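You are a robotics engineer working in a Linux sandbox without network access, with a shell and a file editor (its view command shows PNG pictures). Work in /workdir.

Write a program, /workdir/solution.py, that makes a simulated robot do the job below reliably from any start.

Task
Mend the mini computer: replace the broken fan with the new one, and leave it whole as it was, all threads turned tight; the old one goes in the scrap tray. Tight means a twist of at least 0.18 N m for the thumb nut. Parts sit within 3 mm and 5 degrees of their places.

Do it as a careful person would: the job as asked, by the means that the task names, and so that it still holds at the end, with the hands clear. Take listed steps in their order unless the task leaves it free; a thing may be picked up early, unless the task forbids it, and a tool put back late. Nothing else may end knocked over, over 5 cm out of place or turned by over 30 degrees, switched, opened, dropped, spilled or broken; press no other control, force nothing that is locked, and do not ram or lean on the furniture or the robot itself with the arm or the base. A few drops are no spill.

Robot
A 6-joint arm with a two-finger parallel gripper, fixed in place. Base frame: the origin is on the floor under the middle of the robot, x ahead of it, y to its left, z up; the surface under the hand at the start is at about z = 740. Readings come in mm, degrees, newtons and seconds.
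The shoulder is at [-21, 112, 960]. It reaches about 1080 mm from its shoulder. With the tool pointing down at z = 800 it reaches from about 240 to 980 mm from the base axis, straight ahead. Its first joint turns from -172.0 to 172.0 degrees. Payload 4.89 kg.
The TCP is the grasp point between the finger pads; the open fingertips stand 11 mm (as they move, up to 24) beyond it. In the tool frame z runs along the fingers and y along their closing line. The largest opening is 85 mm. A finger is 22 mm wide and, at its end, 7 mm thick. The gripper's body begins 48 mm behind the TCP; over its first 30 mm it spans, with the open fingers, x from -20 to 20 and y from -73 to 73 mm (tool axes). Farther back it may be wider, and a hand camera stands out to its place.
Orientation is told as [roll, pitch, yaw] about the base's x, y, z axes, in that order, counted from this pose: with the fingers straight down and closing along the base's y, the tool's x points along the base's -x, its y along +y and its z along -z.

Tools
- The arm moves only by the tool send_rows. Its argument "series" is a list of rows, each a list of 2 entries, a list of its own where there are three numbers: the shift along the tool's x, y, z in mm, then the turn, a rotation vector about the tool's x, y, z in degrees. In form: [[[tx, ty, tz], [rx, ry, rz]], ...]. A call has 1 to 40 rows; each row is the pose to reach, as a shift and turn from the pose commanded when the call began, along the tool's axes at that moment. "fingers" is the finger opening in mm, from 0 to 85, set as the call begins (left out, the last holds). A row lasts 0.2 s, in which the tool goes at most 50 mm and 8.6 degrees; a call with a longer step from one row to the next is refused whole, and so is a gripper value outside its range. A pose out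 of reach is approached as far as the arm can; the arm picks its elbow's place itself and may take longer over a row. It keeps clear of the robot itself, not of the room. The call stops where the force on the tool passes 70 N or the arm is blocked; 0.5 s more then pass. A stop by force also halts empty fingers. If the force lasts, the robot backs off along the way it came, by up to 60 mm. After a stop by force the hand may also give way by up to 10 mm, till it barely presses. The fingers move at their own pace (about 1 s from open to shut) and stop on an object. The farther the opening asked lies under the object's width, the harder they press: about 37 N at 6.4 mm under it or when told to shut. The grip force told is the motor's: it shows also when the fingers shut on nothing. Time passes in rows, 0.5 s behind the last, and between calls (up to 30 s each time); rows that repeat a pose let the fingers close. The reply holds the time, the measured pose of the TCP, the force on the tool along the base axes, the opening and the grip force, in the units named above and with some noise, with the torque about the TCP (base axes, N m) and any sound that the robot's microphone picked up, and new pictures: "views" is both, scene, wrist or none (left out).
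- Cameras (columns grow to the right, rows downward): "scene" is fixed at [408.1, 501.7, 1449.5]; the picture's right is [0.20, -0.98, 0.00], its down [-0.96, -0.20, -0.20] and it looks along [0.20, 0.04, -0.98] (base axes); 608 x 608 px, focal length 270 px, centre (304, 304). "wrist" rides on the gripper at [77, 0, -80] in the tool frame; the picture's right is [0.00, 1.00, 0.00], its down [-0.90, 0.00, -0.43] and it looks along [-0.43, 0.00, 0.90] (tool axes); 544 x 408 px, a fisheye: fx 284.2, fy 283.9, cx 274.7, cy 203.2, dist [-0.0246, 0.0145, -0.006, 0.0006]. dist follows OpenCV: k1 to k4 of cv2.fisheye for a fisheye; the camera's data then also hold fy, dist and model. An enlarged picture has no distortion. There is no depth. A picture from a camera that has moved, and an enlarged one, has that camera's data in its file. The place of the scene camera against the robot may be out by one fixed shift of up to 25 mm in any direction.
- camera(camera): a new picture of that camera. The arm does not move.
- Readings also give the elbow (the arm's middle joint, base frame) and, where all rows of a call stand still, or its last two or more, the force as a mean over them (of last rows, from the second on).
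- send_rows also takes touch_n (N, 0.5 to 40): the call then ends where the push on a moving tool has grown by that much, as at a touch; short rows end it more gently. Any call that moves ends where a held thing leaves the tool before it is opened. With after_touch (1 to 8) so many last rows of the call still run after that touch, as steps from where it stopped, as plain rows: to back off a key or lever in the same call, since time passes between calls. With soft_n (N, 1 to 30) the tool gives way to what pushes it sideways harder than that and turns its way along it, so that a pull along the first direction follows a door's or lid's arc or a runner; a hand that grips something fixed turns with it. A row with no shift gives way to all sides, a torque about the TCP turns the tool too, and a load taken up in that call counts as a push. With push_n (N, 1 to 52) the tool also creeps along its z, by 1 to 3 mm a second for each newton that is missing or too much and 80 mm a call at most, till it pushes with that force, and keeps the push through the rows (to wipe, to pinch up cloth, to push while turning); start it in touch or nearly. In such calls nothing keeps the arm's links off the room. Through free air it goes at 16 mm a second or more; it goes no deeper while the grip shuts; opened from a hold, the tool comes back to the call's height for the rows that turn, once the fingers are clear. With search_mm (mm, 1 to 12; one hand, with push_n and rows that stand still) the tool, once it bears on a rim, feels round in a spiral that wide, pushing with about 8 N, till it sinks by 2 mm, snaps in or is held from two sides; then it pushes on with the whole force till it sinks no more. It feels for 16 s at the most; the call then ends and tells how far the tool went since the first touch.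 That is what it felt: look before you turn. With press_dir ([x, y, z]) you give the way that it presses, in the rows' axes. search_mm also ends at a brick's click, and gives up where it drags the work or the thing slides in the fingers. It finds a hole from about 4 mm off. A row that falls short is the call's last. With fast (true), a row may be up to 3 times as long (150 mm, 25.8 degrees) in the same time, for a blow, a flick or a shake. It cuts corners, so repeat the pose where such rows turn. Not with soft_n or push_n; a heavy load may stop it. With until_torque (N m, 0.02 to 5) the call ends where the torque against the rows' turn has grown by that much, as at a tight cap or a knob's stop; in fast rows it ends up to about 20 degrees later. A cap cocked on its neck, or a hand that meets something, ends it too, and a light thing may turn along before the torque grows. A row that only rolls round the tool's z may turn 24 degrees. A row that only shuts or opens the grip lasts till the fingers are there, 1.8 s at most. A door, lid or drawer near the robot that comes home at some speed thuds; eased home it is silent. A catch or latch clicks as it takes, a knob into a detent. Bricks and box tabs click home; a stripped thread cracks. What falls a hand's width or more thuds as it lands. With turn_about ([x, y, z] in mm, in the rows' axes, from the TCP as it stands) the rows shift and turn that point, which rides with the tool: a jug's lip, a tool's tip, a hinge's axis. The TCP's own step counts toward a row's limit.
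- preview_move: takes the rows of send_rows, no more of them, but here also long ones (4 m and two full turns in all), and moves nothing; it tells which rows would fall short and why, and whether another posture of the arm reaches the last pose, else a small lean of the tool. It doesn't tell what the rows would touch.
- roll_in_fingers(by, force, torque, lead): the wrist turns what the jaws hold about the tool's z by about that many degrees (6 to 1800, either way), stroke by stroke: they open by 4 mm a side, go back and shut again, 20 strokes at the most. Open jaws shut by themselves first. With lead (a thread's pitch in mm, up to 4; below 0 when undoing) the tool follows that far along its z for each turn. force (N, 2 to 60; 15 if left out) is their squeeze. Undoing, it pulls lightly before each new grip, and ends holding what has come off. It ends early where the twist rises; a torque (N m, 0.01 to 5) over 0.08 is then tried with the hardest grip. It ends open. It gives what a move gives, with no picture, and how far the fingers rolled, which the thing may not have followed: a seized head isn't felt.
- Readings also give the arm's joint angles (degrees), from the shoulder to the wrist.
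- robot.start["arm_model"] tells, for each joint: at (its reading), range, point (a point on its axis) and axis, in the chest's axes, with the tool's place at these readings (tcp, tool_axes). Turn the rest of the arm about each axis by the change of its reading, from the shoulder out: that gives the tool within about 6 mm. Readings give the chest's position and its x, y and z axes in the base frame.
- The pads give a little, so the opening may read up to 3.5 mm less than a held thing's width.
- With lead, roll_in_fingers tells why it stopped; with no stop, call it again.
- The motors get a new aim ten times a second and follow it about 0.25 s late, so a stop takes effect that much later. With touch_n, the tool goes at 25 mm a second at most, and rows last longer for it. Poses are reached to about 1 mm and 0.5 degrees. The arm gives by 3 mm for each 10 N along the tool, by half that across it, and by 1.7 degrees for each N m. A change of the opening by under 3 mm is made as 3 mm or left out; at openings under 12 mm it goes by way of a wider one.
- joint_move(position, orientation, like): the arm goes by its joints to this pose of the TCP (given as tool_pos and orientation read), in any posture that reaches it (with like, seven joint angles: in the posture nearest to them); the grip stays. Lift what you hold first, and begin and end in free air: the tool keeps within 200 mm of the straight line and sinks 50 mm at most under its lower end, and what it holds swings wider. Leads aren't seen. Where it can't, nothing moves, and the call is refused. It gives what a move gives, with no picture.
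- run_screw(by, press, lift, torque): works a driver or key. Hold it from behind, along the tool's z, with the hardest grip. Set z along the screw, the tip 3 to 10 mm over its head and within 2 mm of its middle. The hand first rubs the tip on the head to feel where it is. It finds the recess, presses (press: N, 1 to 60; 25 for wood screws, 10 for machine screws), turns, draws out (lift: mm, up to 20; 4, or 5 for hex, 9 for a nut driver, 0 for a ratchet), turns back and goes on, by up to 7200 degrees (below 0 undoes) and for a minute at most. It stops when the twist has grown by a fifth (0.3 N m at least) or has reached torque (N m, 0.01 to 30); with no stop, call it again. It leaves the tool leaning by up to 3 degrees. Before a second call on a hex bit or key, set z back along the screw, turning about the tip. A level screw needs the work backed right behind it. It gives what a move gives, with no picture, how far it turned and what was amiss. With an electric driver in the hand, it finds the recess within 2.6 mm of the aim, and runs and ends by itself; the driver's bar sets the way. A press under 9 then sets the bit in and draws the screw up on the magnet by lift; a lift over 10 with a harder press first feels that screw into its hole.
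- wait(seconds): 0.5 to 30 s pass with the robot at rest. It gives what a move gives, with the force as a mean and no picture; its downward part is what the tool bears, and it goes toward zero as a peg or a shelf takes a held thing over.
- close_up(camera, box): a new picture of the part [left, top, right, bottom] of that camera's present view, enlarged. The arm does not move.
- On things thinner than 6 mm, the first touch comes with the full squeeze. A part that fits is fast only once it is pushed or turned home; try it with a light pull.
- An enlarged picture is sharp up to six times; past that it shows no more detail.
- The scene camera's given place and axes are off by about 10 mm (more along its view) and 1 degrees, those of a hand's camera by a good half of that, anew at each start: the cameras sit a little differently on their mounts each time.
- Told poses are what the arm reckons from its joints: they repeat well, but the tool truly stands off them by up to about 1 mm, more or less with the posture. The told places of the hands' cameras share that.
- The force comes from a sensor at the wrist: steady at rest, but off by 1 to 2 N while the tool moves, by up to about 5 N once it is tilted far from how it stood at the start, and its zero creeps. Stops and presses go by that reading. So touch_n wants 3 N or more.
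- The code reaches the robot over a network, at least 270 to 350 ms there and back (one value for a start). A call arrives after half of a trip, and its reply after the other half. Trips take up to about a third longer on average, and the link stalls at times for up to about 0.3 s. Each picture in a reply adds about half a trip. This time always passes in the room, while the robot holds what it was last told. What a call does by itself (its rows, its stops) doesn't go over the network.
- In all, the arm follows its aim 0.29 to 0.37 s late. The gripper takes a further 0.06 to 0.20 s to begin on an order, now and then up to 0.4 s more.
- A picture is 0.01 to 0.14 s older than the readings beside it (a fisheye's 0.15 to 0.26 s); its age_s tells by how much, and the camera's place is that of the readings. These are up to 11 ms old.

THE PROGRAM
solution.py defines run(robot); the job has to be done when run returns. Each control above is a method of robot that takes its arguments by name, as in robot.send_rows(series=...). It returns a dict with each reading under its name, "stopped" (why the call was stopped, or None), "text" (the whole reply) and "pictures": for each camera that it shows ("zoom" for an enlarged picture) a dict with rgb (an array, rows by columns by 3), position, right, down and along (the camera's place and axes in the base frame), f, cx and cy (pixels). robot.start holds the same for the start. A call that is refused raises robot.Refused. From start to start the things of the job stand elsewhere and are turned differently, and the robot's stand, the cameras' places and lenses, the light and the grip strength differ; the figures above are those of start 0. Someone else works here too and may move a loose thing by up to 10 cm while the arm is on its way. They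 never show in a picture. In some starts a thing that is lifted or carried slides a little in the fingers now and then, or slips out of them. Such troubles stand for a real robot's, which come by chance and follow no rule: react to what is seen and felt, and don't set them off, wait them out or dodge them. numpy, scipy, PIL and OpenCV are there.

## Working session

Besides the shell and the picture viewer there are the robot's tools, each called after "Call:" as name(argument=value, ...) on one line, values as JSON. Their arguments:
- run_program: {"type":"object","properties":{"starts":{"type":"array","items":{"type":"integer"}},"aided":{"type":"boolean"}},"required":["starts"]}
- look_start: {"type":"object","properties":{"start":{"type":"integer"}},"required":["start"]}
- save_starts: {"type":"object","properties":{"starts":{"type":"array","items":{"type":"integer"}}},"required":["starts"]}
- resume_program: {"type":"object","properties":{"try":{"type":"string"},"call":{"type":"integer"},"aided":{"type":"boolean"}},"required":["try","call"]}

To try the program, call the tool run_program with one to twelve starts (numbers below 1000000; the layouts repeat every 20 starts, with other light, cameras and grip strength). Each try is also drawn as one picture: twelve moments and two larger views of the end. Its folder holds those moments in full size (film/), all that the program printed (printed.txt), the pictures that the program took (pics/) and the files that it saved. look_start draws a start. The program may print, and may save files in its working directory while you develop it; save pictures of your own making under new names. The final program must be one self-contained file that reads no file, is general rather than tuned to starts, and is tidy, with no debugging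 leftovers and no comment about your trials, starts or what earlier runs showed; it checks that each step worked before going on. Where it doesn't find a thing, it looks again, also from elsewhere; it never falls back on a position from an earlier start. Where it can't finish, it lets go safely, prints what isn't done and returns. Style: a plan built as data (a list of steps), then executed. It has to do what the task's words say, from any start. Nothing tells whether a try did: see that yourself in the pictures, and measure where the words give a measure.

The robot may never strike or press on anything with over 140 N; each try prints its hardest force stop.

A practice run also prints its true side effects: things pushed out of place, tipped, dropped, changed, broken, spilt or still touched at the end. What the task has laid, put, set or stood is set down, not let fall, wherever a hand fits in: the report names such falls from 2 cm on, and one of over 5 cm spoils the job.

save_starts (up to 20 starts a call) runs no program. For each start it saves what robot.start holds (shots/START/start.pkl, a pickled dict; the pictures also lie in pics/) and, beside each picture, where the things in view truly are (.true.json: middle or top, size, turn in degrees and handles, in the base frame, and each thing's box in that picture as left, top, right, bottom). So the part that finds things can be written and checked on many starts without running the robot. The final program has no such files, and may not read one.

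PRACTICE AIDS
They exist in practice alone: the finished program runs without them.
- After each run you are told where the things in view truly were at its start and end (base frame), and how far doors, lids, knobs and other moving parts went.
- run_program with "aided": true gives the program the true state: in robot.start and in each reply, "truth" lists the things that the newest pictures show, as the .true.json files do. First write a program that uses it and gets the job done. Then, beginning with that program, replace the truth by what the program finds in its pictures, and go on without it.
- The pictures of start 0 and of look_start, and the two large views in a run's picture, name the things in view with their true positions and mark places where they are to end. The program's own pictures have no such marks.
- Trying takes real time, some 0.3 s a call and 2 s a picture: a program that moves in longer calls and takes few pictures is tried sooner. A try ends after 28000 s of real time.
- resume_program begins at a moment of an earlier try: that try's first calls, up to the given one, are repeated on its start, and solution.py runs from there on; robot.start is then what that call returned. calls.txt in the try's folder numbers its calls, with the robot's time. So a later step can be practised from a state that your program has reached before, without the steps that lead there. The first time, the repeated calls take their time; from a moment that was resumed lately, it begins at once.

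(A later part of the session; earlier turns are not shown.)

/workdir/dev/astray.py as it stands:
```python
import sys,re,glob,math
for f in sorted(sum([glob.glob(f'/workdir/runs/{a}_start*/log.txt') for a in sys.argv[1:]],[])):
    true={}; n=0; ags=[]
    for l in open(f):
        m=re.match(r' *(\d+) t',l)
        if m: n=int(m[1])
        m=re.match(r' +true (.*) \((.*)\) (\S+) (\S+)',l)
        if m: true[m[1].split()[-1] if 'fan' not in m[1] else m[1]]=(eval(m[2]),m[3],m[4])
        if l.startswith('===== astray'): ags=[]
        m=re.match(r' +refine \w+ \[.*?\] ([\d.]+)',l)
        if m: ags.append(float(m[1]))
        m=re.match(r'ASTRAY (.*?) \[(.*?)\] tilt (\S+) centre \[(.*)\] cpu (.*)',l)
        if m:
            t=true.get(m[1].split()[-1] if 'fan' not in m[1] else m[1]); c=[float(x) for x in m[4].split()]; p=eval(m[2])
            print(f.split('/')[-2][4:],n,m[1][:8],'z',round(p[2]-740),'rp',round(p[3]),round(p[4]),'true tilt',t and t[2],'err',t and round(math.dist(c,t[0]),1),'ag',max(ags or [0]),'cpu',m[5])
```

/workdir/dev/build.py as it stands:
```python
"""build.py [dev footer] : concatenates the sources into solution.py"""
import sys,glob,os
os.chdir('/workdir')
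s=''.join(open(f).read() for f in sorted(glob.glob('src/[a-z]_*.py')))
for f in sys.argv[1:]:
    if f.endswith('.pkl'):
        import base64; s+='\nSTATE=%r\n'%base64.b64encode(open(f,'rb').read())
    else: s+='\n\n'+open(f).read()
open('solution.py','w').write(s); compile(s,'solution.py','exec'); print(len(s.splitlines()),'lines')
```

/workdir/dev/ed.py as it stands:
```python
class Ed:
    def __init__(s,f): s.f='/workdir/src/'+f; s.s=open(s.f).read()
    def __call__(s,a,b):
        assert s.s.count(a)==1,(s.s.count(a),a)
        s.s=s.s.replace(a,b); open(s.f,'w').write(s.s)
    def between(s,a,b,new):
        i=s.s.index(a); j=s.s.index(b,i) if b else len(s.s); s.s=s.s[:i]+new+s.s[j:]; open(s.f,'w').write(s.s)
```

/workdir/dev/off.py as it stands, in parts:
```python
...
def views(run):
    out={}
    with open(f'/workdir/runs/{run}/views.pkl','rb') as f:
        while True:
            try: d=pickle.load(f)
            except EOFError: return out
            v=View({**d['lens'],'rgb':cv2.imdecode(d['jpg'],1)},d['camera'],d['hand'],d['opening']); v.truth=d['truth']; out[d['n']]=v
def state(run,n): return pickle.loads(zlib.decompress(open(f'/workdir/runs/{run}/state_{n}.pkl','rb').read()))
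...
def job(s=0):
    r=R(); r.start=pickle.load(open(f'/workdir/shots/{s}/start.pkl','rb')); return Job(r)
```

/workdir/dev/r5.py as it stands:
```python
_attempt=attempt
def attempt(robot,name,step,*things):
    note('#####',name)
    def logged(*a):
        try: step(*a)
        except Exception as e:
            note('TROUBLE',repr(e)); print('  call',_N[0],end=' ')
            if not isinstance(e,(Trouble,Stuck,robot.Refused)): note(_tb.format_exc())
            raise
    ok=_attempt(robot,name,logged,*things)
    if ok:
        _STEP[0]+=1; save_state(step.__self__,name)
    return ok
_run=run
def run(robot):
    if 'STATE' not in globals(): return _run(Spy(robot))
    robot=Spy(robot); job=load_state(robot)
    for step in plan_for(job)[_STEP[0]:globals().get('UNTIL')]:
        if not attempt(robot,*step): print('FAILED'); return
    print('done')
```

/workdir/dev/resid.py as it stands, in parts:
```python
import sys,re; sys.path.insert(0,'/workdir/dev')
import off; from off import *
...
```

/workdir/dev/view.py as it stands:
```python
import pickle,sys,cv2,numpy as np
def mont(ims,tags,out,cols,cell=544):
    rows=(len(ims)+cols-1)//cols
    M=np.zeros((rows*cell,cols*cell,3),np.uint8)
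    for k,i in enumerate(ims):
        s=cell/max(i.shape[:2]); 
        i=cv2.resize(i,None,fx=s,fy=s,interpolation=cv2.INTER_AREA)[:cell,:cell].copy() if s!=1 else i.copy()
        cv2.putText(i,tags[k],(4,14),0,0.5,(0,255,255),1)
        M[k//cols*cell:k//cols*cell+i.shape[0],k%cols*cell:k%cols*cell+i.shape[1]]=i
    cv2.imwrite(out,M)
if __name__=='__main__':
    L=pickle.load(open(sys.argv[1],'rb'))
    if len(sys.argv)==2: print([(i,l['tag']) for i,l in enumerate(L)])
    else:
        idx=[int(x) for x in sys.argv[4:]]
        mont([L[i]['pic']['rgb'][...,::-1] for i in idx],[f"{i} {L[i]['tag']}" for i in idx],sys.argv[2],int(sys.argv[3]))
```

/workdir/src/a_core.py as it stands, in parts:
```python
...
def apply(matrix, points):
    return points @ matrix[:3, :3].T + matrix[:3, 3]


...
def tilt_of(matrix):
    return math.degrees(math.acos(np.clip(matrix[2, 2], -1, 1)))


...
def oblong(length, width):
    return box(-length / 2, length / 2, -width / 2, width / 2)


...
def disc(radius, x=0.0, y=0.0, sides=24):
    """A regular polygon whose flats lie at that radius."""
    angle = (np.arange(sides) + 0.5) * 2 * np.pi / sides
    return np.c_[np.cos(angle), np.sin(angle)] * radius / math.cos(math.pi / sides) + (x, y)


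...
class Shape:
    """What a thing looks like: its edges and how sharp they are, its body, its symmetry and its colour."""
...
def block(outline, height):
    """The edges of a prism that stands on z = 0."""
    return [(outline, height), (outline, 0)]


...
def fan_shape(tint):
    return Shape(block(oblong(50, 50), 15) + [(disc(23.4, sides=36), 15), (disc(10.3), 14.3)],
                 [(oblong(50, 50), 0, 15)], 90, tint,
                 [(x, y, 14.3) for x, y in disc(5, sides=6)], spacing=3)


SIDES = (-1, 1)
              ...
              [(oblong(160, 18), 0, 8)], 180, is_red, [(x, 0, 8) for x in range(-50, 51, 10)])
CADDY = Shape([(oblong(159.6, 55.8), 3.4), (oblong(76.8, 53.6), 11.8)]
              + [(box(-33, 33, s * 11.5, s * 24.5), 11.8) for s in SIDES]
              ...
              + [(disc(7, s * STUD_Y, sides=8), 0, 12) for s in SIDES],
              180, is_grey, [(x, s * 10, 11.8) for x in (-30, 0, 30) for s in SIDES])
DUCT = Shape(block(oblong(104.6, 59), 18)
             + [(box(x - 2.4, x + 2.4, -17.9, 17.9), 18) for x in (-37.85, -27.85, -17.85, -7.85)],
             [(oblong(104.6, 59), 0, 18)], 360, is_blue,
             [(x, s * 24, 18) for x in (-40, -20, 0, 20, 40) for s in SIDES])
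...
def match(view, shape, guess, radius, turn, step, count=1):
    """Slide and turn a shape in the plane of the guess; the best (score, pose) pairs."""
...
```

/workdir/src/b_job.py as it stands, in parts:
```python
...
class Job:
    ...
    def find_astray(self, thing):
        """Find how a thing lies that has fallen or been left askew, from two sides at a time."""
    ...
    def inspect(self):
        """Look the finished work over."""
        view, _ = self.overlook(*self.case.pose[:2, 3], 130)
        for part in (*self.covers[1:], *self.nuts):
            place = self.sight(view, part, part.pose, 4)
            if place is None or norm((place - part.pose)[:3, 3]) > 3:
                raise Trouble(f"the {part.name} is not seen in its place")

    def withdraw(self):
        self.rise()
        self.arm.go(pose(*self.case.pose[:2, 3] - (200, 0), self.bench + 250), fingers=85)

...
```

```bash
cd /workdir && cat > /tmp/e2.py <<'EOF'
import sys; sys.path.insert(0,'/workdir/dev')
from ed import Ed
e=Ed('a_core.py')
e.s=e.s.replace('159.6, 55.8','159.6, 55.4').replace('76.8, 53.6','76.8, 53.1')
e('''for x in (-30, 0, 30) for s in SIDES])
DUCT''','''for x in (-30, 0, 30) for s in SIDES], blur=0.35)
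DUCT''')
e('''    return Shape(block(oblong(50, 50), 15) + [(disc(23.4, sides=36), 15), (disc(10.3), 14.3)],
                 [(oblong(50, 50), 0, 15)], 90, tint,
                 [(x, y, 14.3) for x, y in disc(5, sides=6)], spacing=3)''','''    frame = oblong(49.8, 49.8)
    return Shape(block(frame, 15) + [(disc(23.5, sides=36), 15), (disc(10.3), 14.3)], [(frame, 0, 15)],
                 90, tint, [(x, y, 14.3) for x, y in disc(5, sides=6)], spacing=3, blur=0.35)''')
EOF
python3 /tmp/e2.py; (python3 dev/resid.py CADDY 4; echo; python3 dev/resid.py OLD_FAN 3; echo; python3 dev/resid.py NEW_FAN 3) 2>&1; grep -c . runs/022_start20/log.txt; grep "=====" runs/022_start20/log.txt | tail -4; tail -12 runs/022_start20/log.txt | cut -c1-200
```

```text
[0, 0] z 3.4 close: n3398 out-0.09 ok0.75  held: n1550 out+0.05 ok0.97  wide: n700 out+0.08 ok0.83 
[0, 1] z 3.4 close: n1284 out+0.01 ok0.96  held: n944 out+0.06 ok1.00  wide: n318 out+0.12 ok0.98 
[1, 0] z 11.8 close: n1938 out-0.20 ok0.60  held: n1082 out+0.05 ok0.77  wide: n456 out-1.12 ok0.39 
[1, 1] z 11.8 close: n1326 out+0.07 ok0.96  held: n1066 out-0.04 ok0.95  wide: n312 out+0.64 ok0.60 
[2, 0] z 11.8 close: n1632 out+0.03 ok1.00  held: n1312 out+0.06 ok1.00  wide: n384 out+0.25 ok0.66 
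[2, 1] z 11.8 close: n306 out+0.02 ok0.98  held: n246 out-0.02 ok0.94  wide: n72 out+0.09 ok1.00 
[3, 0] z 11.8 close: n1632 out+0.04 ok0.99  held: n1312 out+0.05 ok1.00  wide: n384 out+0.36 ok0.97 
[3, 1] z 11.8 close: n306 out+0.01 ok0.99  held: n246 out-0.03 ok0.93  wide: n72 out+0.21 ok1.00 
[4, 0] z 12 close: n1224 out-0.05 ok0.90  held: n984 out-0.01 ok0.98  wide: n288 out-0.62 ok0.60 
[5, 0] z 12 close: n1224 out-0.17 ok0.89  held: n890 out-0.18 ok1.00  wide: n288 out-0.85 ok0.71 

[0, 0] z 15 close: n782 out-0.00 ok0.98  held: n422 out+0.06 ok0.96  wide: n204 out+0.12 ok0.89 
[0, 1] z 15 close: n782 out-0.01 ok1.00  held: n782 out+0.09 ok1.00  wide: n204 out+0.06 ok0.92 
[1, 0] z 0 wide: n102 out-0.37 ok0.93 
[1, 1] z 0 close: n391 out-0.22 ok0.89  held: n391 out-0.34 ok0.50  wide: n102 out-0.62 ok0.53 
[2, 0] z 15 close: n828 out-0.04 ok1.00  held: n828 out+0.00 ok1.00  wide: n216 out-0.14 ok0.97 

[0, 0] z 15 close: n782 out-0.05 ok0.93  held: n466 out+0.09 ok0.90  wide: n510 out+0.14 ok0.85 
[0, 1] z 15 close: n782 out-0.11 ok0.89  held: n952 out+0.09 ok0.99  wide: n510 out+0.18 ok0.72 
[1, 0] z 0 close: n68 out+0.13 ok1.00  wide: n221 out-0.41 ok0.97 
[1, 1] z 0 close: n323 out+0.08 ok0.98  held: n476 out-0.04 ok0.99  wide: n255 out-0.22 ok0.85 
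[2, 0] z 15 close: n828 out-0.01 ok0.88  held: n1008 out+0.13 ok0.72  wide: n540 out+0.13 ok0.69 
1119
===== screw on the left thumb nut state 403 mount [-72.38, -4.98, 78.54, 154.4, -0.07, 89.88] bench 740.06 case [638.5, 250.06, 740.06, 0.0, 0.0, 0.08]
===== tighten the right thumb nut state 428 mount [-72.38, -4.98, 78.54, 154.4, -0.07, 89.88] bench 740.06 case [638.3, 250.44, 740.06, 0.0, 0.0, 0.16]
===== tighten the left thumb nut state 465 mount [-72.38, -4.98, 78.54, 154.4, -0.07, 89.88] bench 740.06 case [638.42, 250.22, 740.06, 0.0, 0.0, 0.16]
===== take the hand away state 466 mount [-72.38, -4.98, 78.54, 154.4, -0.07, 89.88] bench 740.06 case [638.42, 250.22, 740.06, 0.0, 0.0, 0.16]
          err [-0.47, 0.39, -0.36] [-0.08, 0.11, 0.97]
 463 t1153.7 send_rows {'series': 2, 'end': [-0.0, -0.0, 0.0, 0.0, -0.0, 2.5]} -> p[637.9, 318.0, 823.7] o[0.1, -0.1, 27.1] F[-2.4, 0.1, 1.1] T[0.06, 0.03, 0.32] w24.4 g34.3 j-10.0 
          err [-0.47, 0.39, -0.36] [0.11, 0.21, 1.07]
 464 t1155.1 send_rows {'series': 1, 'fingers': 35.0, 'end': [0.0, 0.0, 0.0, -0.0, -0.0, -0.0]} -> p[638.5, 317.5, 823.9] o[0.1, -0.1, 26.4] F[-0.44, 0.07, -0.31] T[0.05, -0.03, -0.04] w35.3 g0.0 j-9.
          err [0.13, -0.11, -0.16] [0.1, 0.21, 0.37]
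 465 t1157.5 send_rows {'series': 7, 'touch_n': 5, 'end': [-0.2, -0.0, -32.0, -0.0, -0.0, -0.0]} -> p[638.3, 317.5, 855.8] o[0.1, -0.1, 26.5] F[1.1, -0.9, -0.3] T[0.1, 0.1, -0.05] w35.3 g0.2 j-9.5 
          err [-0.07, -0.11, -0.26] [0.1, 0.21, 0.47]
===== tighten the left thumb nut state 465 mount [-72.38, -4.98, 78.54, 154.4, -0.07, 89.88] bench 740.06 case [638.42, 250.22, 740.06, 0.0, 0.0, 0.16]
##### take the hand away
 466 t1160.5 send_rows {'series': 10, 'fingers': 85, 'end': [208.5, 27.2, -135.1, 0.1, 0.3, 26.0]} -> p[438.5, 249.1, 989.8] o[-0.1, -0.1, 0.3] F[0.5, -0.4, 0.0] T[0.05, 0.06, -0.04] w85.1 g0.1 j15.9 
          err [0.08, -1.12, -0.26] [-0.1, -0.1, 0.3]
===== take the hand away state 466 mount [-72.38, -4.98, 78.54, 154.4, -0.07, 89.88] bench 740.06 case [638.42, 250.22, 740.06, 0.0, 0.0, 0.16]
```

```bash
cd /workdir && cat > /tmp/e3.py <<'EOF'
import sys; sys.path.insert(0,'/workdir/dev')
from ed import Ed
e=Ed('b_job.py')
e.between('    def inspect(self):','    def withdraw(self):','')
EOF
python3 /tmp/e3.py; cat > dev/astray_off.py <<'EOF'
import sys,re; sys.path.insert(0,'/workdir/dev')
import off; from off import *
from multiprocessing import Pool
cv2.setNumThreads(1)
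def one(run):
    out=[]; V=views(run); true={}; pend=None
    for l in open(f'/workdir/runs/{run}/log.txt'):
        m=re.match(r' +true (.*) \((.*)\) (\S+) (\S+)',l)
        if m: true[m[1].split()[-1] if 'fan' not in m[1] else m[1]]=(eval(m[2]),m[3],m[4])
        m=re.match(r'===== astray (.*) state (\d+)',l)
        if m: pend=(m[1],int(m[2]))
        if l.startswith('ASTRAY'):
            name,n=pend; d=state(run,n); j=job(); j.bench=d['bench']
            for t,(t.pose,t.seated,t.turns,t.astray) in zip(j.things,d['things']): pass
            th=next(t for t in j.things if t.name==name); q=[V[k] for k in sorted(V) if k>n]
            j.overlook=lambda *a:(q.pop(0),None); j.search=lambda t:None
            t0=time.process_time()
            try: j.find_astray(th)
            except Exception as e: out.append(f'{run} {n} {e!r}'); continue
            t=true.get(name.split()[-1] if 'fan' not in name else name); c=apply(th.pose,np.array([0,0,th.shape.height/2]))
            out.append(f"{run} {n} {name[:8]} astray={th.astray} tilt {tilt_of(th.pose):.0f}/{t and t[2]} err {t and round(math.dist(c,t[0]),1)} cpu {time.process_time()-t0:.1f}")
    return out
runs=[r.split('/')[-1] for a in sys.argv[1:] for r in sorted(glob.glob(f'/workdir/runs/{a}_start*'))]
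for o in Pool(os.cpu_count()).map(one,runs): print(*o,sep='\n')
EOF
nproc; OMP_NUM_THREADS=1 OPENBLAS_NUM_THREADS=1 timeout 570 python3 dev/astray_off.py 022
```

```text
2

022_start20 125 brace astray=False tilt 19/19 err 0.4 cpu 6.0
022_start20 289 brace astray=False tilt 0/0 err 0.8 cpu 3.0
022_start21 141 drive ca astray=False tilt 0/0 err 1.0 cpu 3.5
022_start21 204 broken f astray=False tilt 0/0 err 0.5 cpu 7.1
022_start21 242 new fan astray=False tilt 0/0 err 1.1 cpu 7.4
022_start21 307 drive ca astray=False tilt 0/0 err 0.4 cpu 1.8
022_start21 349 brace astray=False tilt 0/0 err 0.8 cpu 3.1
022_start22 189 broken f astray=False tilt 4/4 err 0.7 cpu 17.9
022_start22 228 new fan astray=False tilt 0/0 err 1.1 cpu 6.2
022_start22 295 drive ca astray=False tilt 0/0 err 0.9 cpu 1.6
022_start22 339 brace astray=False tilt 11/11 err 0.9 cpu 4.1
022_start23 124 brace astray=False tilt 1/0 err 0.6 cpu 5.8
022_start23 181 air duct astray=False tilt 18/18 err 0.7 cpu 6.1
022_start23 263 broken f astray=False tilt 0/0 err 0.6 cpu 8.6
022_start23 307 air duct astray=False tilt 0/0 err 0.9 cpu 4.5
022_start24 146 drive ca astray=False tilt 0/0 err 1.0 cpu 1.7
022_start24 267 drive ca astray=False tilt 0/0 err 1.6 cpu 1.8
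022_start25 123 brace astray=False tilt 0/0 err 0.7 cpu 3.1
022_start25 198 broken f astray=False tilt 0/0 err 1.3 cpu 7.0
022_start25 243 new fan astray=False tilt 0/0 err 1.0 cpu 6.5
022_start25 284 air duct astray=False tilt 0/0 err 0.4 cpu 5.4
022_start25 341 drive ca astray=False tilt 1/0 err 0.3 cpu 10.6
022_start25 383 brace astray=False tilt 2/0 err 205.0 cpu 6.3

022_start27 123 brace astray=False tilt 0/0 err 0.8 cpu 2.6
022_start27 164 drive ca astray=False tilt 1/0 err 0.8 cpu 6.4
022_start27 226 broken f astray=False tilt 0/0 err 1.2 cpu 6.1
022_start27 292 air duct astray=False tilt 20/20 err 0.7 cpu 5.7
022_start28 119 brace astray=False tilt 18/18 err 0.7 cpu 5.9
022_start28 133 brace astray=False tilt 18/18 err 0.2 cpu 6.7
022_start28 174 drive ca astray=False tilt 1/0 err 1.6 cpu 6.4
022_start28 212 air duct astray=False tilt 16/16 err 1.0 cpu 5.6
022_start28 251 broken f astray=False tilt 0/0 err 0.6 cpu 11.6
022_start28 289 new fan astray=False tilt 0/0 err 0.5 cpu 6.2
022_start28 365 drive ca astray=False tilt 0/0 err 1.0 cpu 1.7
022_start28 406 brace astray=False tilt 0/0 err 1.0 cpu 3.0
022_start29 127 brace astray=False tilt 2/2 err 0.3 cpu 5.5
022_start29 224 new fan astray=False tilt 0/0 err 1.0 cpu 6.3
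022_start29 289 drive ca astray=False tilt 0/0 err 0.6 cpu 1.6
022_start29 332 brace astray=False tilt 0/0 err 0.7 cpu 2.5
022_start30 128 brace astray=False tilt 0/0 err 1.1 cpu 2.5
022_start30 230 new fan astray=False tilt 0/0 err 1.0 cpu 6.4
022_start30 297 drive ca astray=False tilt 0/0 err 0.8 cpu 1.7
022_start30 339 brace astray=False tilt 0/0 err 1.0 cpu 2.6
```

```bash
cd /workdir && python3 dev/astray.py 022 | grep -E "start25"; awk '/^ 38[0-9] |^ 39[0-9] /{p=1} /^ 395 /{p=0} p' runs/022_start25/log.txt | grep -E "true|ASTRAY|DROP|TROUBLE" | cut -c1-200; python3 dev/build.py dev/log.py dev/r5.py; awk 'length>120' src/*.py
```

```text
start25 128 brace z 0 rp 0 0 true tilt 0 err 0.7 ag 0.99 cpu 3.0
start25 203 broken f z 0 rp 0 0 true tilt 0 err 1.3 ag 0.93 cpu 3.9
start25 248 new fan z 0 rp 0 0 true tilt 0 err 1.0 ag 0.88 cpu 3.7
start25 289 air duct z 0 rp 0 0 true tilt 0 err 0.4 ag 1.0 cpu 3.8
start25 347 drive ca z 64 rp 0 0 true tilt 0 err 0.4 ag 0.8 cpu 6.6
start25 389 brace z 48 rp -2 0 true tilt 0 err 205.1 ag 0.88 cpu 3.7
TROUBLE Trouble('the brace has slipped out of the fingers')
ASTRAY brace [738.68, 300.2, 787.72, -1.6, -0.22, 89.99] tilt 1.6 centre [738.6 300.2 791.7] cpu 3.7
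        true red brace (738.0, 300.0, 818.0) -90.0 0
        true red brace (738.0, 299.0, 792.0) -90.0 0
        true thumb nut (660.0, 171.0, 755.0) 135.0 0
        true thumb nut (738.0, 232.0, 819.0) -135.0 0
        true thumb nut (738.0, 232.0, 803.0) -143.0 0
        true thumb nut (661.0, 117.0, 755.0) 135.0 1
        true thumb nut (737.0, 368.0, 819.0) -135.0 1
        true new fan (737.0, 300.0, 765.0) -180.0 0
        true blue air duct (760.0, 300.0, 767.0) -90.0 0
        true thumb nut (738.0, 368.0, 803.0) -138.0 0
        true thumb nut (738.0, 232.0, 803.0) -168.0 0
1420 lines
```

Call:
run_program(starts=[31,32,33,34,35,36,37,38,39,46,40,41], aided=false)

```text
start 31: the program ran to its end; ended at 1070 s after 422 calls; force stops 0; side effects: none; picture: runs/023_start31/film.png
truly, at the start (base frame, mm): new fan middle [560.0, 406.0, 747.0], turned 36.0 degrees; drive caddy middle [688.0, 200.0, 783.0], turned -90.0 degrees; red brace middle [688.0, 200.0, 792.0], turned -90.0 degrees; blue air duct middle [711.0, 200.0, 767.0], turned -90.0 degrees; thumb nut middle [688.0, 268.0, 803.0], turned -90.0 degrees; thumb nut middle [688.0, 132.0, 803.0], turned -90.0 degrees; scrap tray top [758.0, 430.0, 744.0], turned -90.0 degrees; new display panel middle [678.0, -255.0, 765.0], turned 0.0 degrees
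truly, at the end (base frame, mm): drive caddy middle [687.0, 200.0, 783.0], turned -90.0 degrees; red brace middle [688.0, 200.0, 792.0], turned -90.0 degrees; blue air duct middle [710.0, 200.0, 767.0], turned -90.0 degrees; thumb nut middle [687.0, 268.0, 803.0], turned -173.0 degrees; thumb nut middle [687.0, 132.0, 803.0], turned -142.0 degrees; broken fan middle [757.0, 430.0, 751.0], turned -90.0 degrees; scrap tray top [758.0, 430.0, 744.0], turned -90.0 degrees; open computer case middle [687.0, 200.0, 772.0], turned -90.0 degrees; scrap tray middle [758.0, 430.0, 755.0], turned -90.0 degrees
The right thumb nut is tightened to 0.31 N m.
The left thumb nut is tightened to 0.30 N m.
The computer is mended.

start 32: the program ran to its end; ended at 1084 s after 418 calls; force stops 0; side effects: none; picture: runs/023_start32/film.png
truly, at the start (base frame, mm): new fan middle [556.0, 574.0, 747.0], turned -108.0 degrees; drive caddy middle [638.0, 350.0, 783.0], turned -90.0 degrees; red brace middle [638.0, 350.0, 792.0], turned -90.0 degrees; blue air duct middle [661.0, 350.0, 767.0], turned -90.0 degrees; thumb nut middle [638.0, 418.0, 803.0], turned -90.0 degrees; thumb nut middle [638.0, 282.0, 803.0], turned -90.0 degrees; scrap tray top [680.0, 525.0, 744.0], turned 167.0 degrees
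truly, at the end (base frame, mm): drive caddy middle [638.0, 351.0, 783.0], turned -90.0 degrees; red brace middle [638.0, 351.0, 792.0], turned -90.0 degrees; blue air duct middle [661.0, 351.0, 767.0], turned -90.0 degrees; thumb nut middle [638.0, 419.0, 803.0], turned -169.0 degrees; thumb nut middle [638.0, 283.0, 803.0], turned -168.0 degrees; broken fan middle [680.0, 525.0, 751.0], turned -14.0 degrees; scrap tray top [680.0, 525.0, 744.0], turned 167.0 degrees; open computer case middle [638.0, 351.0, 772.0], turned -90.0 degrees; scrap tray middle [680.0, 525.0, 755.0], turned 167.0 degrees
The right thumb nut is tightened to 0.33 N m.
The left thumb nut is tightened to 0.31 N m.
The computer is mended.

start 33: the program ran to its end; ended at 1118 s after 435 calls; force stops 0; side effects: none; picture: runs/023_start33/film.png
truly, at the start (base frame, mm): new fan middle [635.0, 635.0, 747.0], turned -84.0 degrees; drive caddy middle [638.0, 250.0, 783.0], turned -90.0 degrees; red brace middle [638.0, 250.0, 792.0], turned -90.0 degrees; blue air duct middle [661.0, 250.0, 767.0], turned -90.0 degrees; thumb nut middle [638.0, 318.0, 803.0], turned -90.0 degrees; thumb nut middle [638.0, 182.0, 803.0], turned -90.0 degrees; scrap tray top [671.0, 411.0, 744.0], turned -172.0 degrees
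truly, at the end (base frame, mm): drive caddy middle [638.0, 251.0, 783.0], turned -90.0 degrees; red brace middle [637.0, 250.0, 792.0], turned -90.0 degrees; blue air duct middle [660.0, 250.0, 767.0], turned -91.0 degrees; thumb nut middle [637.0, 318.0, 803.0], turned -174.0 degrees; thumb nut middle [637.0, 182.0, 803.0], turned -168.0 degrees; broken fan middle [671.0, 411.0, 751.0], turned 9.0 degrees; scrap tray top [671.0, 411.0, 744.0], turned -171.0 degrees; open computer case middle [637.0, 250.0, 772.0], turned -90.0 degrees; scrap tray middle [671.0, 411.0, 755.0], turned -171.0 degrees
  call 261 Trying to fit the brace: the arm was stopped: stopped in row 7: the force on the tool changed by as much as was asked; the commanded pose now lies on the row's line, as far along as the tool got.
  call 266 Trying to fit the brace: the brace was not where it had been.
The right thumb nut is tightened to 0.32 N m.
The left thumb nut is tightened to 0.33 N m.
The computer is mended.

start 34: the program ran to its end; ended at 1100 s after 433 calls; force stops 0; side effects: none; picture: runs/023_start34/film.png
truly, at the start (base frame, mm): new fan middle [522.0, 545.0, 747.0], turned -133.0 degrees; drive caddy middle [638.0, 350.0, 783.0], turned -90.0 degrees; red brace middle [638.0, 350.0, 792.0], turned -90.0 degrees; blue air duct middle [661.0, 350.0, 767.0], turned -90.0 degrees; thumb nut middle [638.0, 418.0, 803.0], turned -90.0 degrees; thumb nut middle [638.0, 282.0, 803.0], turned -90.0 degrees; scrap tray top [671.0, 528.0, 744.0], turned -170.0 degrees; new display panel middle [628.0, -105.0, 765.0], turned 0.0 degrees; open computer case middle [638.0, 350.0, 772.0], turned -90.0 degrees
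truly, at the end (base frame, mm): drive caddy middle [637.0, 351.0, 783.0], turned -90.0 degrees; red brace middle [637.0, 351.0, 792.0], turned -90.0 degrees; blue air duct middle [660.0, 351.0, 767.0], turned -90.0 degrees; thumb nut middle [637.0, 419.0, 803.0], turned 99.0 degrees; thumb nut middle [637.0, 283.0, 803.0], turned 161.0 degrees; broken fan middle [671.0, 527.0, 751.0], turned 10.0 degrees; scrap tray top [671.0, 528.0, 744.0], turned -170.0 degrees; open computer case middle [637.0, 351.0, 772.0], turned -90.0 degrees; scrap tray middle [671.0, 528.0, 755.0], turned -170.0 degrees
  call 118 Trying to take off the brace: the brace has slipped out of the fingers.
The right thumb nut is tightened to 0.30 N m.
The left thumb nut is tightened to 0.31 N m.
The computer is mended.

start 35: the program ran to its end; ended at 1096 s after 435 calls; force stops 0; side effects: none; picture: runs/023_start35/film.png
truly, at the start (base frame, mm): new fan middle [512.0, 618.0, 747.0], turned -23.0 degrees; drive caddy middle [638.0, 300.0, 783.0], turned -90.0 degrees; red brace middle [638.0, 300.0, 792.0], turned -90.0 degrees; blue air duct middle [661.0, 300.0, 767.0], turned -90.0 degrees; thumb nut middle [638.0, 368.0, 803.0], turned -90.0 degrees; thumb nut middle [638.0, 232.0, 803.0], turned -90.0 degrees; scrap tray top [661.0, 514.0, 744.0], turned 28.0 degrees; new display panel middle [628.0, -155.0, 765.0], turned 0.0 degrees; open computer case middle [638.0, 300.0, 772.0], turned -90.0 degrees
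truly, at the end (base frame, mm): drive caddy middle [637.0, 300.0, 783.0], turned -90.0 degrees; red brace middle [637.0, 300.0, 792.0], turned -90.0 degrees; blue air duct middle [660.0, 300.0, 767.0], turned -90.0 degrees; thumb nut middle [637.0, 368.0, 803.0], turned -174.0 degrees; thumb nut middle [637.0, 232.0, 803.0], turned 96.0 degrees; broken fan middle [662.0, 515.0, 751.0], turned -152.0 degrees; scrap tray top [661.0, 514.0, 744.0], turned 28.0 degrees; open computer case middle [637.0, 300.0, 772.0], turned -90.0 degrees; scrap tray middle [661.0, 514.0, 755.0], turned 28.0 degrees
The right thumb nut is tightened to 0.30 N m.
The left thumb nut is tightened to 0.31 N m.
The computer is mended.

start 36: the program ran to its end; ended at 922 s after 367 calls; force stops 0; side effects: none; picture: runs/023_start36/film.png
truly, at the start (base frame, mm): new fan middle [625.0, 544.0, 747.0], turned 162.0 degrees; drive caddy middle [738.0, 250.0, 783.0], turned -90.0 degrees; red brace middle [738.0, 250.0, 792.0], turned -90.0 degrees; blue air duct middle [761.0, 250.0, 767.0], turned -90.0 degrees; thumb nut middle [738.0, 318.0, 803.0], turned -90.0 degrees; thumb nut middle [738.0, 182.0, 803.0], turned -90.0 degrees; scrap tray top [774.0, 431.0, 744.0], turned 77.0 degrees; new display panel middle [728.0, -205.0, 765.0], turned 0.0 degrees
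truly, at the end (base frame, mm): drive caddy middle [737.0, 250.0, 783.0], turned -90.0 degrees; red brace middle [738.0, 251.0, 792.0], turned -90.0 degrees; blue air duct middle [761.0, 251.0, 767.0], turned -90.0 degrees; thumb nut middle [660.0, 70.0, 747.0], turned 156.0 degrees; thumb nut middle [638.0, 179.0, 752.0], turned 90.0 degrees; broken fan middle [774.0, 431.0, 751.0], turned -103.0 degrees; scrap tray top [774.0, 431.0, 744.0], turned 77.0 degrees; open computer case middle [738.0, 251.0, 772.0], turned -90.0 degrees; new display panel middle [728.0, -205.0, 765.0], turned 0.0 degrees; scrap tray middle [774.0, 431.0, 755.0], turned 77.0 degrees
  call 275 Trying to fit the brace: the brace stopped 14.3 mm over its seat.
  call 301 Trying to screw on the right thumb nut: the right thumb nut has slipped out of the fingers.
  call 323 Trying to screw on the right thumb nut: the right thumb nut was not where it had been.
  call 331 Trying to screw on the right thumb nut: the right thumb nut was not where it had been.
  call 339 Trying to screw on the right thumb nut: the right thumb nut was not where it had been.
  call 347 Trying to screw on the right thumb nut: the right thumb nut was not where it had been.
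  call 355 Trying to screw on the right thumb nut: the right thumb nut was not where it had been.
  call 359 Trying to screw on the right thumb nut: the right thumb nut was not where it had been.
  call 367 Trying to screw on the right thumb nut: the right thumb nut was not where it had been.
Not done: screw on the right thumb nut; screw on the left thumb nut; tighten the right thumb nut; tighten the left thumb nut; take the hand away.

start 37: the program ran to its end; ended at 1040 s after 419 calls; force stops 0; side effects: none; picture: runs/023_start37/film.png
truly, at the start (base frame, mm): new fan middle [571.0, 546.0, 747.0], turned 129.0 degrees; drive caddy middle [638.0, 350.0, 783.0], turned -90.0 degrees; red brace middle [638.0, 350.0, 792.0], turned -90.0 degrees; blue air duct middle [661.0, 350.0, 767.0], turned -90.0 degrees; thumb nut middle [638.0, 418.0, 803.0], turned -90.0 degrees; thumb nut middle [638.0, 282.0, 803.0], turned -90.0 degrees; scrap tray top [708.0, 580.0, 744.0], turned -90.0 degrees
truly, at the end (base frame, mm): drive caddy middle [638.0, 351.0, 783.0], turned -90.0 degrees; red brace middle [638.0, 351.0, 792.0], turned -90.0 degrees; blue air duct middle [660.0, 351.0, 767.0], turned -89.0 degrees; thumb nut middle [637.0, 419.0, 803.0], turned -168.0 degrees; thumb nut middle [638.0, 283.0, 803.0], turned -168.0 degrees; broken fan middle [708.0, 581.0, 751.0], turned -90.0 degrees; scrap tray top [708.0, 580.0, 744.0], turned -90.0 degrees; open computer case middle [638.0, 351.0, 772.0], turned -90.0 degrees; scrap tray middle [708.0, 580.0, 755.0], turned -90.0 degrees
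The right thumb nut is tightened to 0.30 N m.
The left thumb nut is tightened to 0.31 N m.
The computer is mended.

start 38: the program ran to its end; ended at 1074 s after 413 calls; force stops 0; side effects: none; picture: runs/023_start38/film.png
truly, at the start (base frame, mm): new fan middle [472.0, 412.0, 747.0], turned -49.0 degrees; drive caddy middle [638.0, 200.0, 783.0], turned -90.0 degrees; red brace middle [638.0, 200.0, 792.0], turned -90.0 degrees; blue air duct middle [661.0, 200.0, 767.0], turned -90.0 degrees; thumb nut middle [638.0, 268.0, 803.0], turned -90.0 degrees; thumb nut middle [638.0, 132.0, 803.0], turned -90.0 degrees; scrap tray top [629.0, 459.0, 744.0], turned 76.0 degrees
truly, at the end (base frame, mm): drive caddy middle [636.0, 199.0, 783.0], turned -89.0 degrees; red brace middle [637.0, 200.0, 792.0], turned -90.0 degrees; blue air duct middle [660.0, 200.0, 767.0], turned -89.0 degrees; thumb nut middle [636.0, 268.0, 803.0], turned -173.0 degrees; thumb nut middle [637.0, 132.0, 803.0], turned -144.0 degrees; broken fan middle [628.0, 459.0, 751.0], turned -104.0 degrees; scrap tray top [629.0, 459.0, 744.0], turned 76.0 degrees; open computer case middle [637.0, 200.0, 772.0], turned -90.0 degrees; scrap tray middle [629.0, 459.0, 755.0], turned 76.0 degrees
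The right thumb nut is tightened to 0.31 N m.
The left thumb nut is tightened to 0.30 N m.
The computer is mended.

start 39: the program ran to its end; ended at 1047 s after 415 calls; force stops 0; side effects: none; picture: runs/023_start39/film.png
truly, at the start (base frame, mm): new fan middle [550.0, 519.0, 747.0], turned 164.0 degrees; drive caddy middle [638.0, 200.0, 783.0], turned -90.0 degrees; red brace middle [638.0, 200.0, 792.0], turned -90.0 degrees; blue air duct middle [661.0, 200.0, 767.0], turned -90.0 degrees; thumb nut middle [638.0, 268.0, 803.0], turned -90.0 degrees; thumb nut middle [638.0, 132.0, 803.0], turned -90.0 degrees; scrap tray top [614.0, 373.0, 744.0], turned -13.0 degrees; open computer case middle [638.0, 200.0, 772.0], turned -90.0 degrees; mini computer leaflet middle [846.0, 139.0, 873.0], turned -90.0 degrees; scrap tray middle [614.0, 373.0, 755.0], turned -13.0 degrees
truly, at the end (base frame, mm): drive caddy middle [638.0, 202.0, 783.0], turned -90.0 degrees; red brace middle [638.0, 201.0, 792.0], turned -90.0 degrees; blue air duct middle [661.0, 201.0, 767.0], turned -90.0 degrees; thumb nut middle [638.0, 269.0, 803.0], turned -170.0 degrees; thumb nut middle [638.0, 133.0, 803.0], turned -156.0 degrees; broken fan middle [614.0, 373.0, 751.0], turned -13.0 degrees; scrap tray top [614.0, 373.0, 744.0], turned -13.0 degrees; open computer case middle [638.0, 201.0, 772.0], turned -90.0 degrees; scrap tray middle [614.0, 373.0, 755.0], turned -13.0 degrees; mini computer leaflet middle [846.0, 139.0, 873.0], turned -90.0 degrees
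The right thumb nut is tightened to 0.32 N m.
The left thumb nut is tightened to 0.31 N m.
The computer is mended.

start 46: the program ran to its end; ended at 1182 s after 451 calls; force stops 0; side effects: none; picture: runs/023_start46/film.png
truly, at the start (base frame, mm): new fan middle [536.0, 475.0, 747.0], turned 120.0 degrees; drive caddy middle [688.0, 300.0, 783.0], turned -90.0 degrees; red brace middle [688.0, 300.0, 792.0], turned -90.0 degrees; blue air duct middle [711.0, 300.0, 767.0], turned -90.0 degrees; thumb nut middle [688.0, 368.0, 803.0], turned -90.0 degrees; thumb nut middle [688.0, 232.0, 803.0], turned -90.0 degrees; scrap tray top [658.0, 555.0, 744.0], turned -99.0 degrees
truly, at the end (base frame, mm): drive caddy middle [688.0, 299.0, 783.0], turned -90.0 degrees; red brace middle [688.0, 299.0, 792.0], turned -90.0 degrees; blue air duct middle [710.0, 299.0, 767.0], turned -90.0 degrees; thumb nut middle [687.0, 367.0, 803.0], turned -174.0 degrees; thumb nut middle [687.0, 231.0, 803.0], turned 116.0 degrees; broken fan middle [658.0, 555.0, 751.0], turned -99.0 degrees; scrap tray top [658.0, 555.0, 744.0], turned -99.0 degrees; open computer case middle [687.0, 299.0, 772.0], turned -90.0 degrees; scrap tray middle [658.0, 555.0, 755.0], turned -99.0 degrees
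  call 261 Trying to fit the brace: the brace has slipped out of the fingers.
  call 279 Trying to fit the brace: the brace has slipped out of the fingers.
The right thumb nut is tightened to 0.33 N m.
The left thumb nut is tightened to 0.32 N m.
The computer is mended.

start 40: the program ran to its end; ended at 1147 s after 464 calls; force stops 0; side effects: none; picture: runs/023_start40/film.png
truly, at the start (base frame, mm): new fan middle [576.0, 429.0, 747.0], turned 66.0 degrees; drive caddy middle [638.0, 250.0, 783.0], turned -90.0 degrees; red brace middle [638.0, 250.0, 792.0], turned -90.0 degrees; blue air duct middle [661.0, 250.0, 767.0], turned -90.0 degrees; thumb nut middle [638.0, 318.0, 803.0], turned -90.0 degrees; thumb nut middle [638.0, 182.0, 803.0], turned -90.0 degrees; scrap tray top [708.0, 480.0, 744.0], turned -90.0 degrees; open computer case middle [638.0, 250.0, 772.0], turned -90.0 degrees; scrap tray middle [708.0, 480.0, 755.0], turned -90.0 degrees
truly, at the end (base frame, mm): drive caddy middle [639.0, 251.0, 783.0], turned -90.0 degrees; red brace middle [638.0, 252.0, 792.0], turned -90.0 degrees; blue air duct middle [661.0, 251.0, 767.0], turned -90.0 degrees; thumb nut middle [639.0, 319.0, 803.0], turned -173.0 degrees; thumb nut middle [639.0, 183.0, 803.0], turned 178.0 degrees; broken fan middle [706.0, 481.0, 751.0], turned -90.0 degrees; scrap tray top [708.0, 480.0, 744.0], turned -90.0 degrees; open computer case middle [639.0, 251.0, 772.0], turned -90.0 degrees; scrap tray middle [708.0, 480.0, 755.0], turned -90.0 degrees
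  call 267 Trying to fit the brace: the brace has slipped out of the fingers.
  call 304 Trying to screw on the right thumb nut: the fingers have not closed on the right thumb nut.
  call 309 Trying to screw on the right thumb nut: the right thumb nut was not where it had been.
The right thumb nut is tightened to 0.30 N m.
The left thumb nut is tightened to 0.33 N m.
The computer is mended.

start 41: the program ran to its end; ended at 1115 s after 429 calls; force stops 0; side effects: none; picture: runs/023_start41/film.png
truly, at the start (base frame, mm): new fan middle [576.0, 396.0, 747.0], turned -157.0 degrees; drive caddy middle [738.0, 250.0, 783.0], turned -90.0 degrees; red brace middle [738.0, 250.0, 792.0], turned -90.0 degrees; blue air duct middle [761.0, 250.0, 767.0], turned -90.0 degrees; thumb nut middle [738.0, 318.0, 803.0], turned -90.0 degrees; thumb nut middle [738.0, 182.0, 803.0], turned -90.0 degrees; scrap tray top [808.0, 480.0, 744.0], turned -90.0 degrees
truly, at the end (base frame, mm): drive caddy middle [736.0, 250.0, 783.0], turned -89.0 degrees; red brace middle [736.0, 249.0, 792.0], turned -89.0 degrees; blue air duct middle [759.0, 250.0, 767.0], turned -89.0 degrees; thumb nut middle [736.0, 318.0, 803.0], turned -167.0 degrees; thumb nut middle [737.0, 182.0, 803.0], turned -171.0 degrees; broken fan middle [808.0, 480.0, 751.0], turned -90.0 degrees; scrap tray top [808.0, 480.0, 744.0], turned -90.0 degrees; open computer case middle [736.0, 250.0, 772.0], turned -89.0 degrees; scrap tray middle [808.0, 480.0, 755.0], turned -90.0 degrees
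  call 191 Trying to fit the new fan: the fingers have not closed on the new fan.
  call 196 Trying to fit the new fan: the new fan was not where it had been.
The right thumb nut is tightened to 0.33 N m.
The left thumb nut is tightened to 0.30 N m.
The computer is mended.
```

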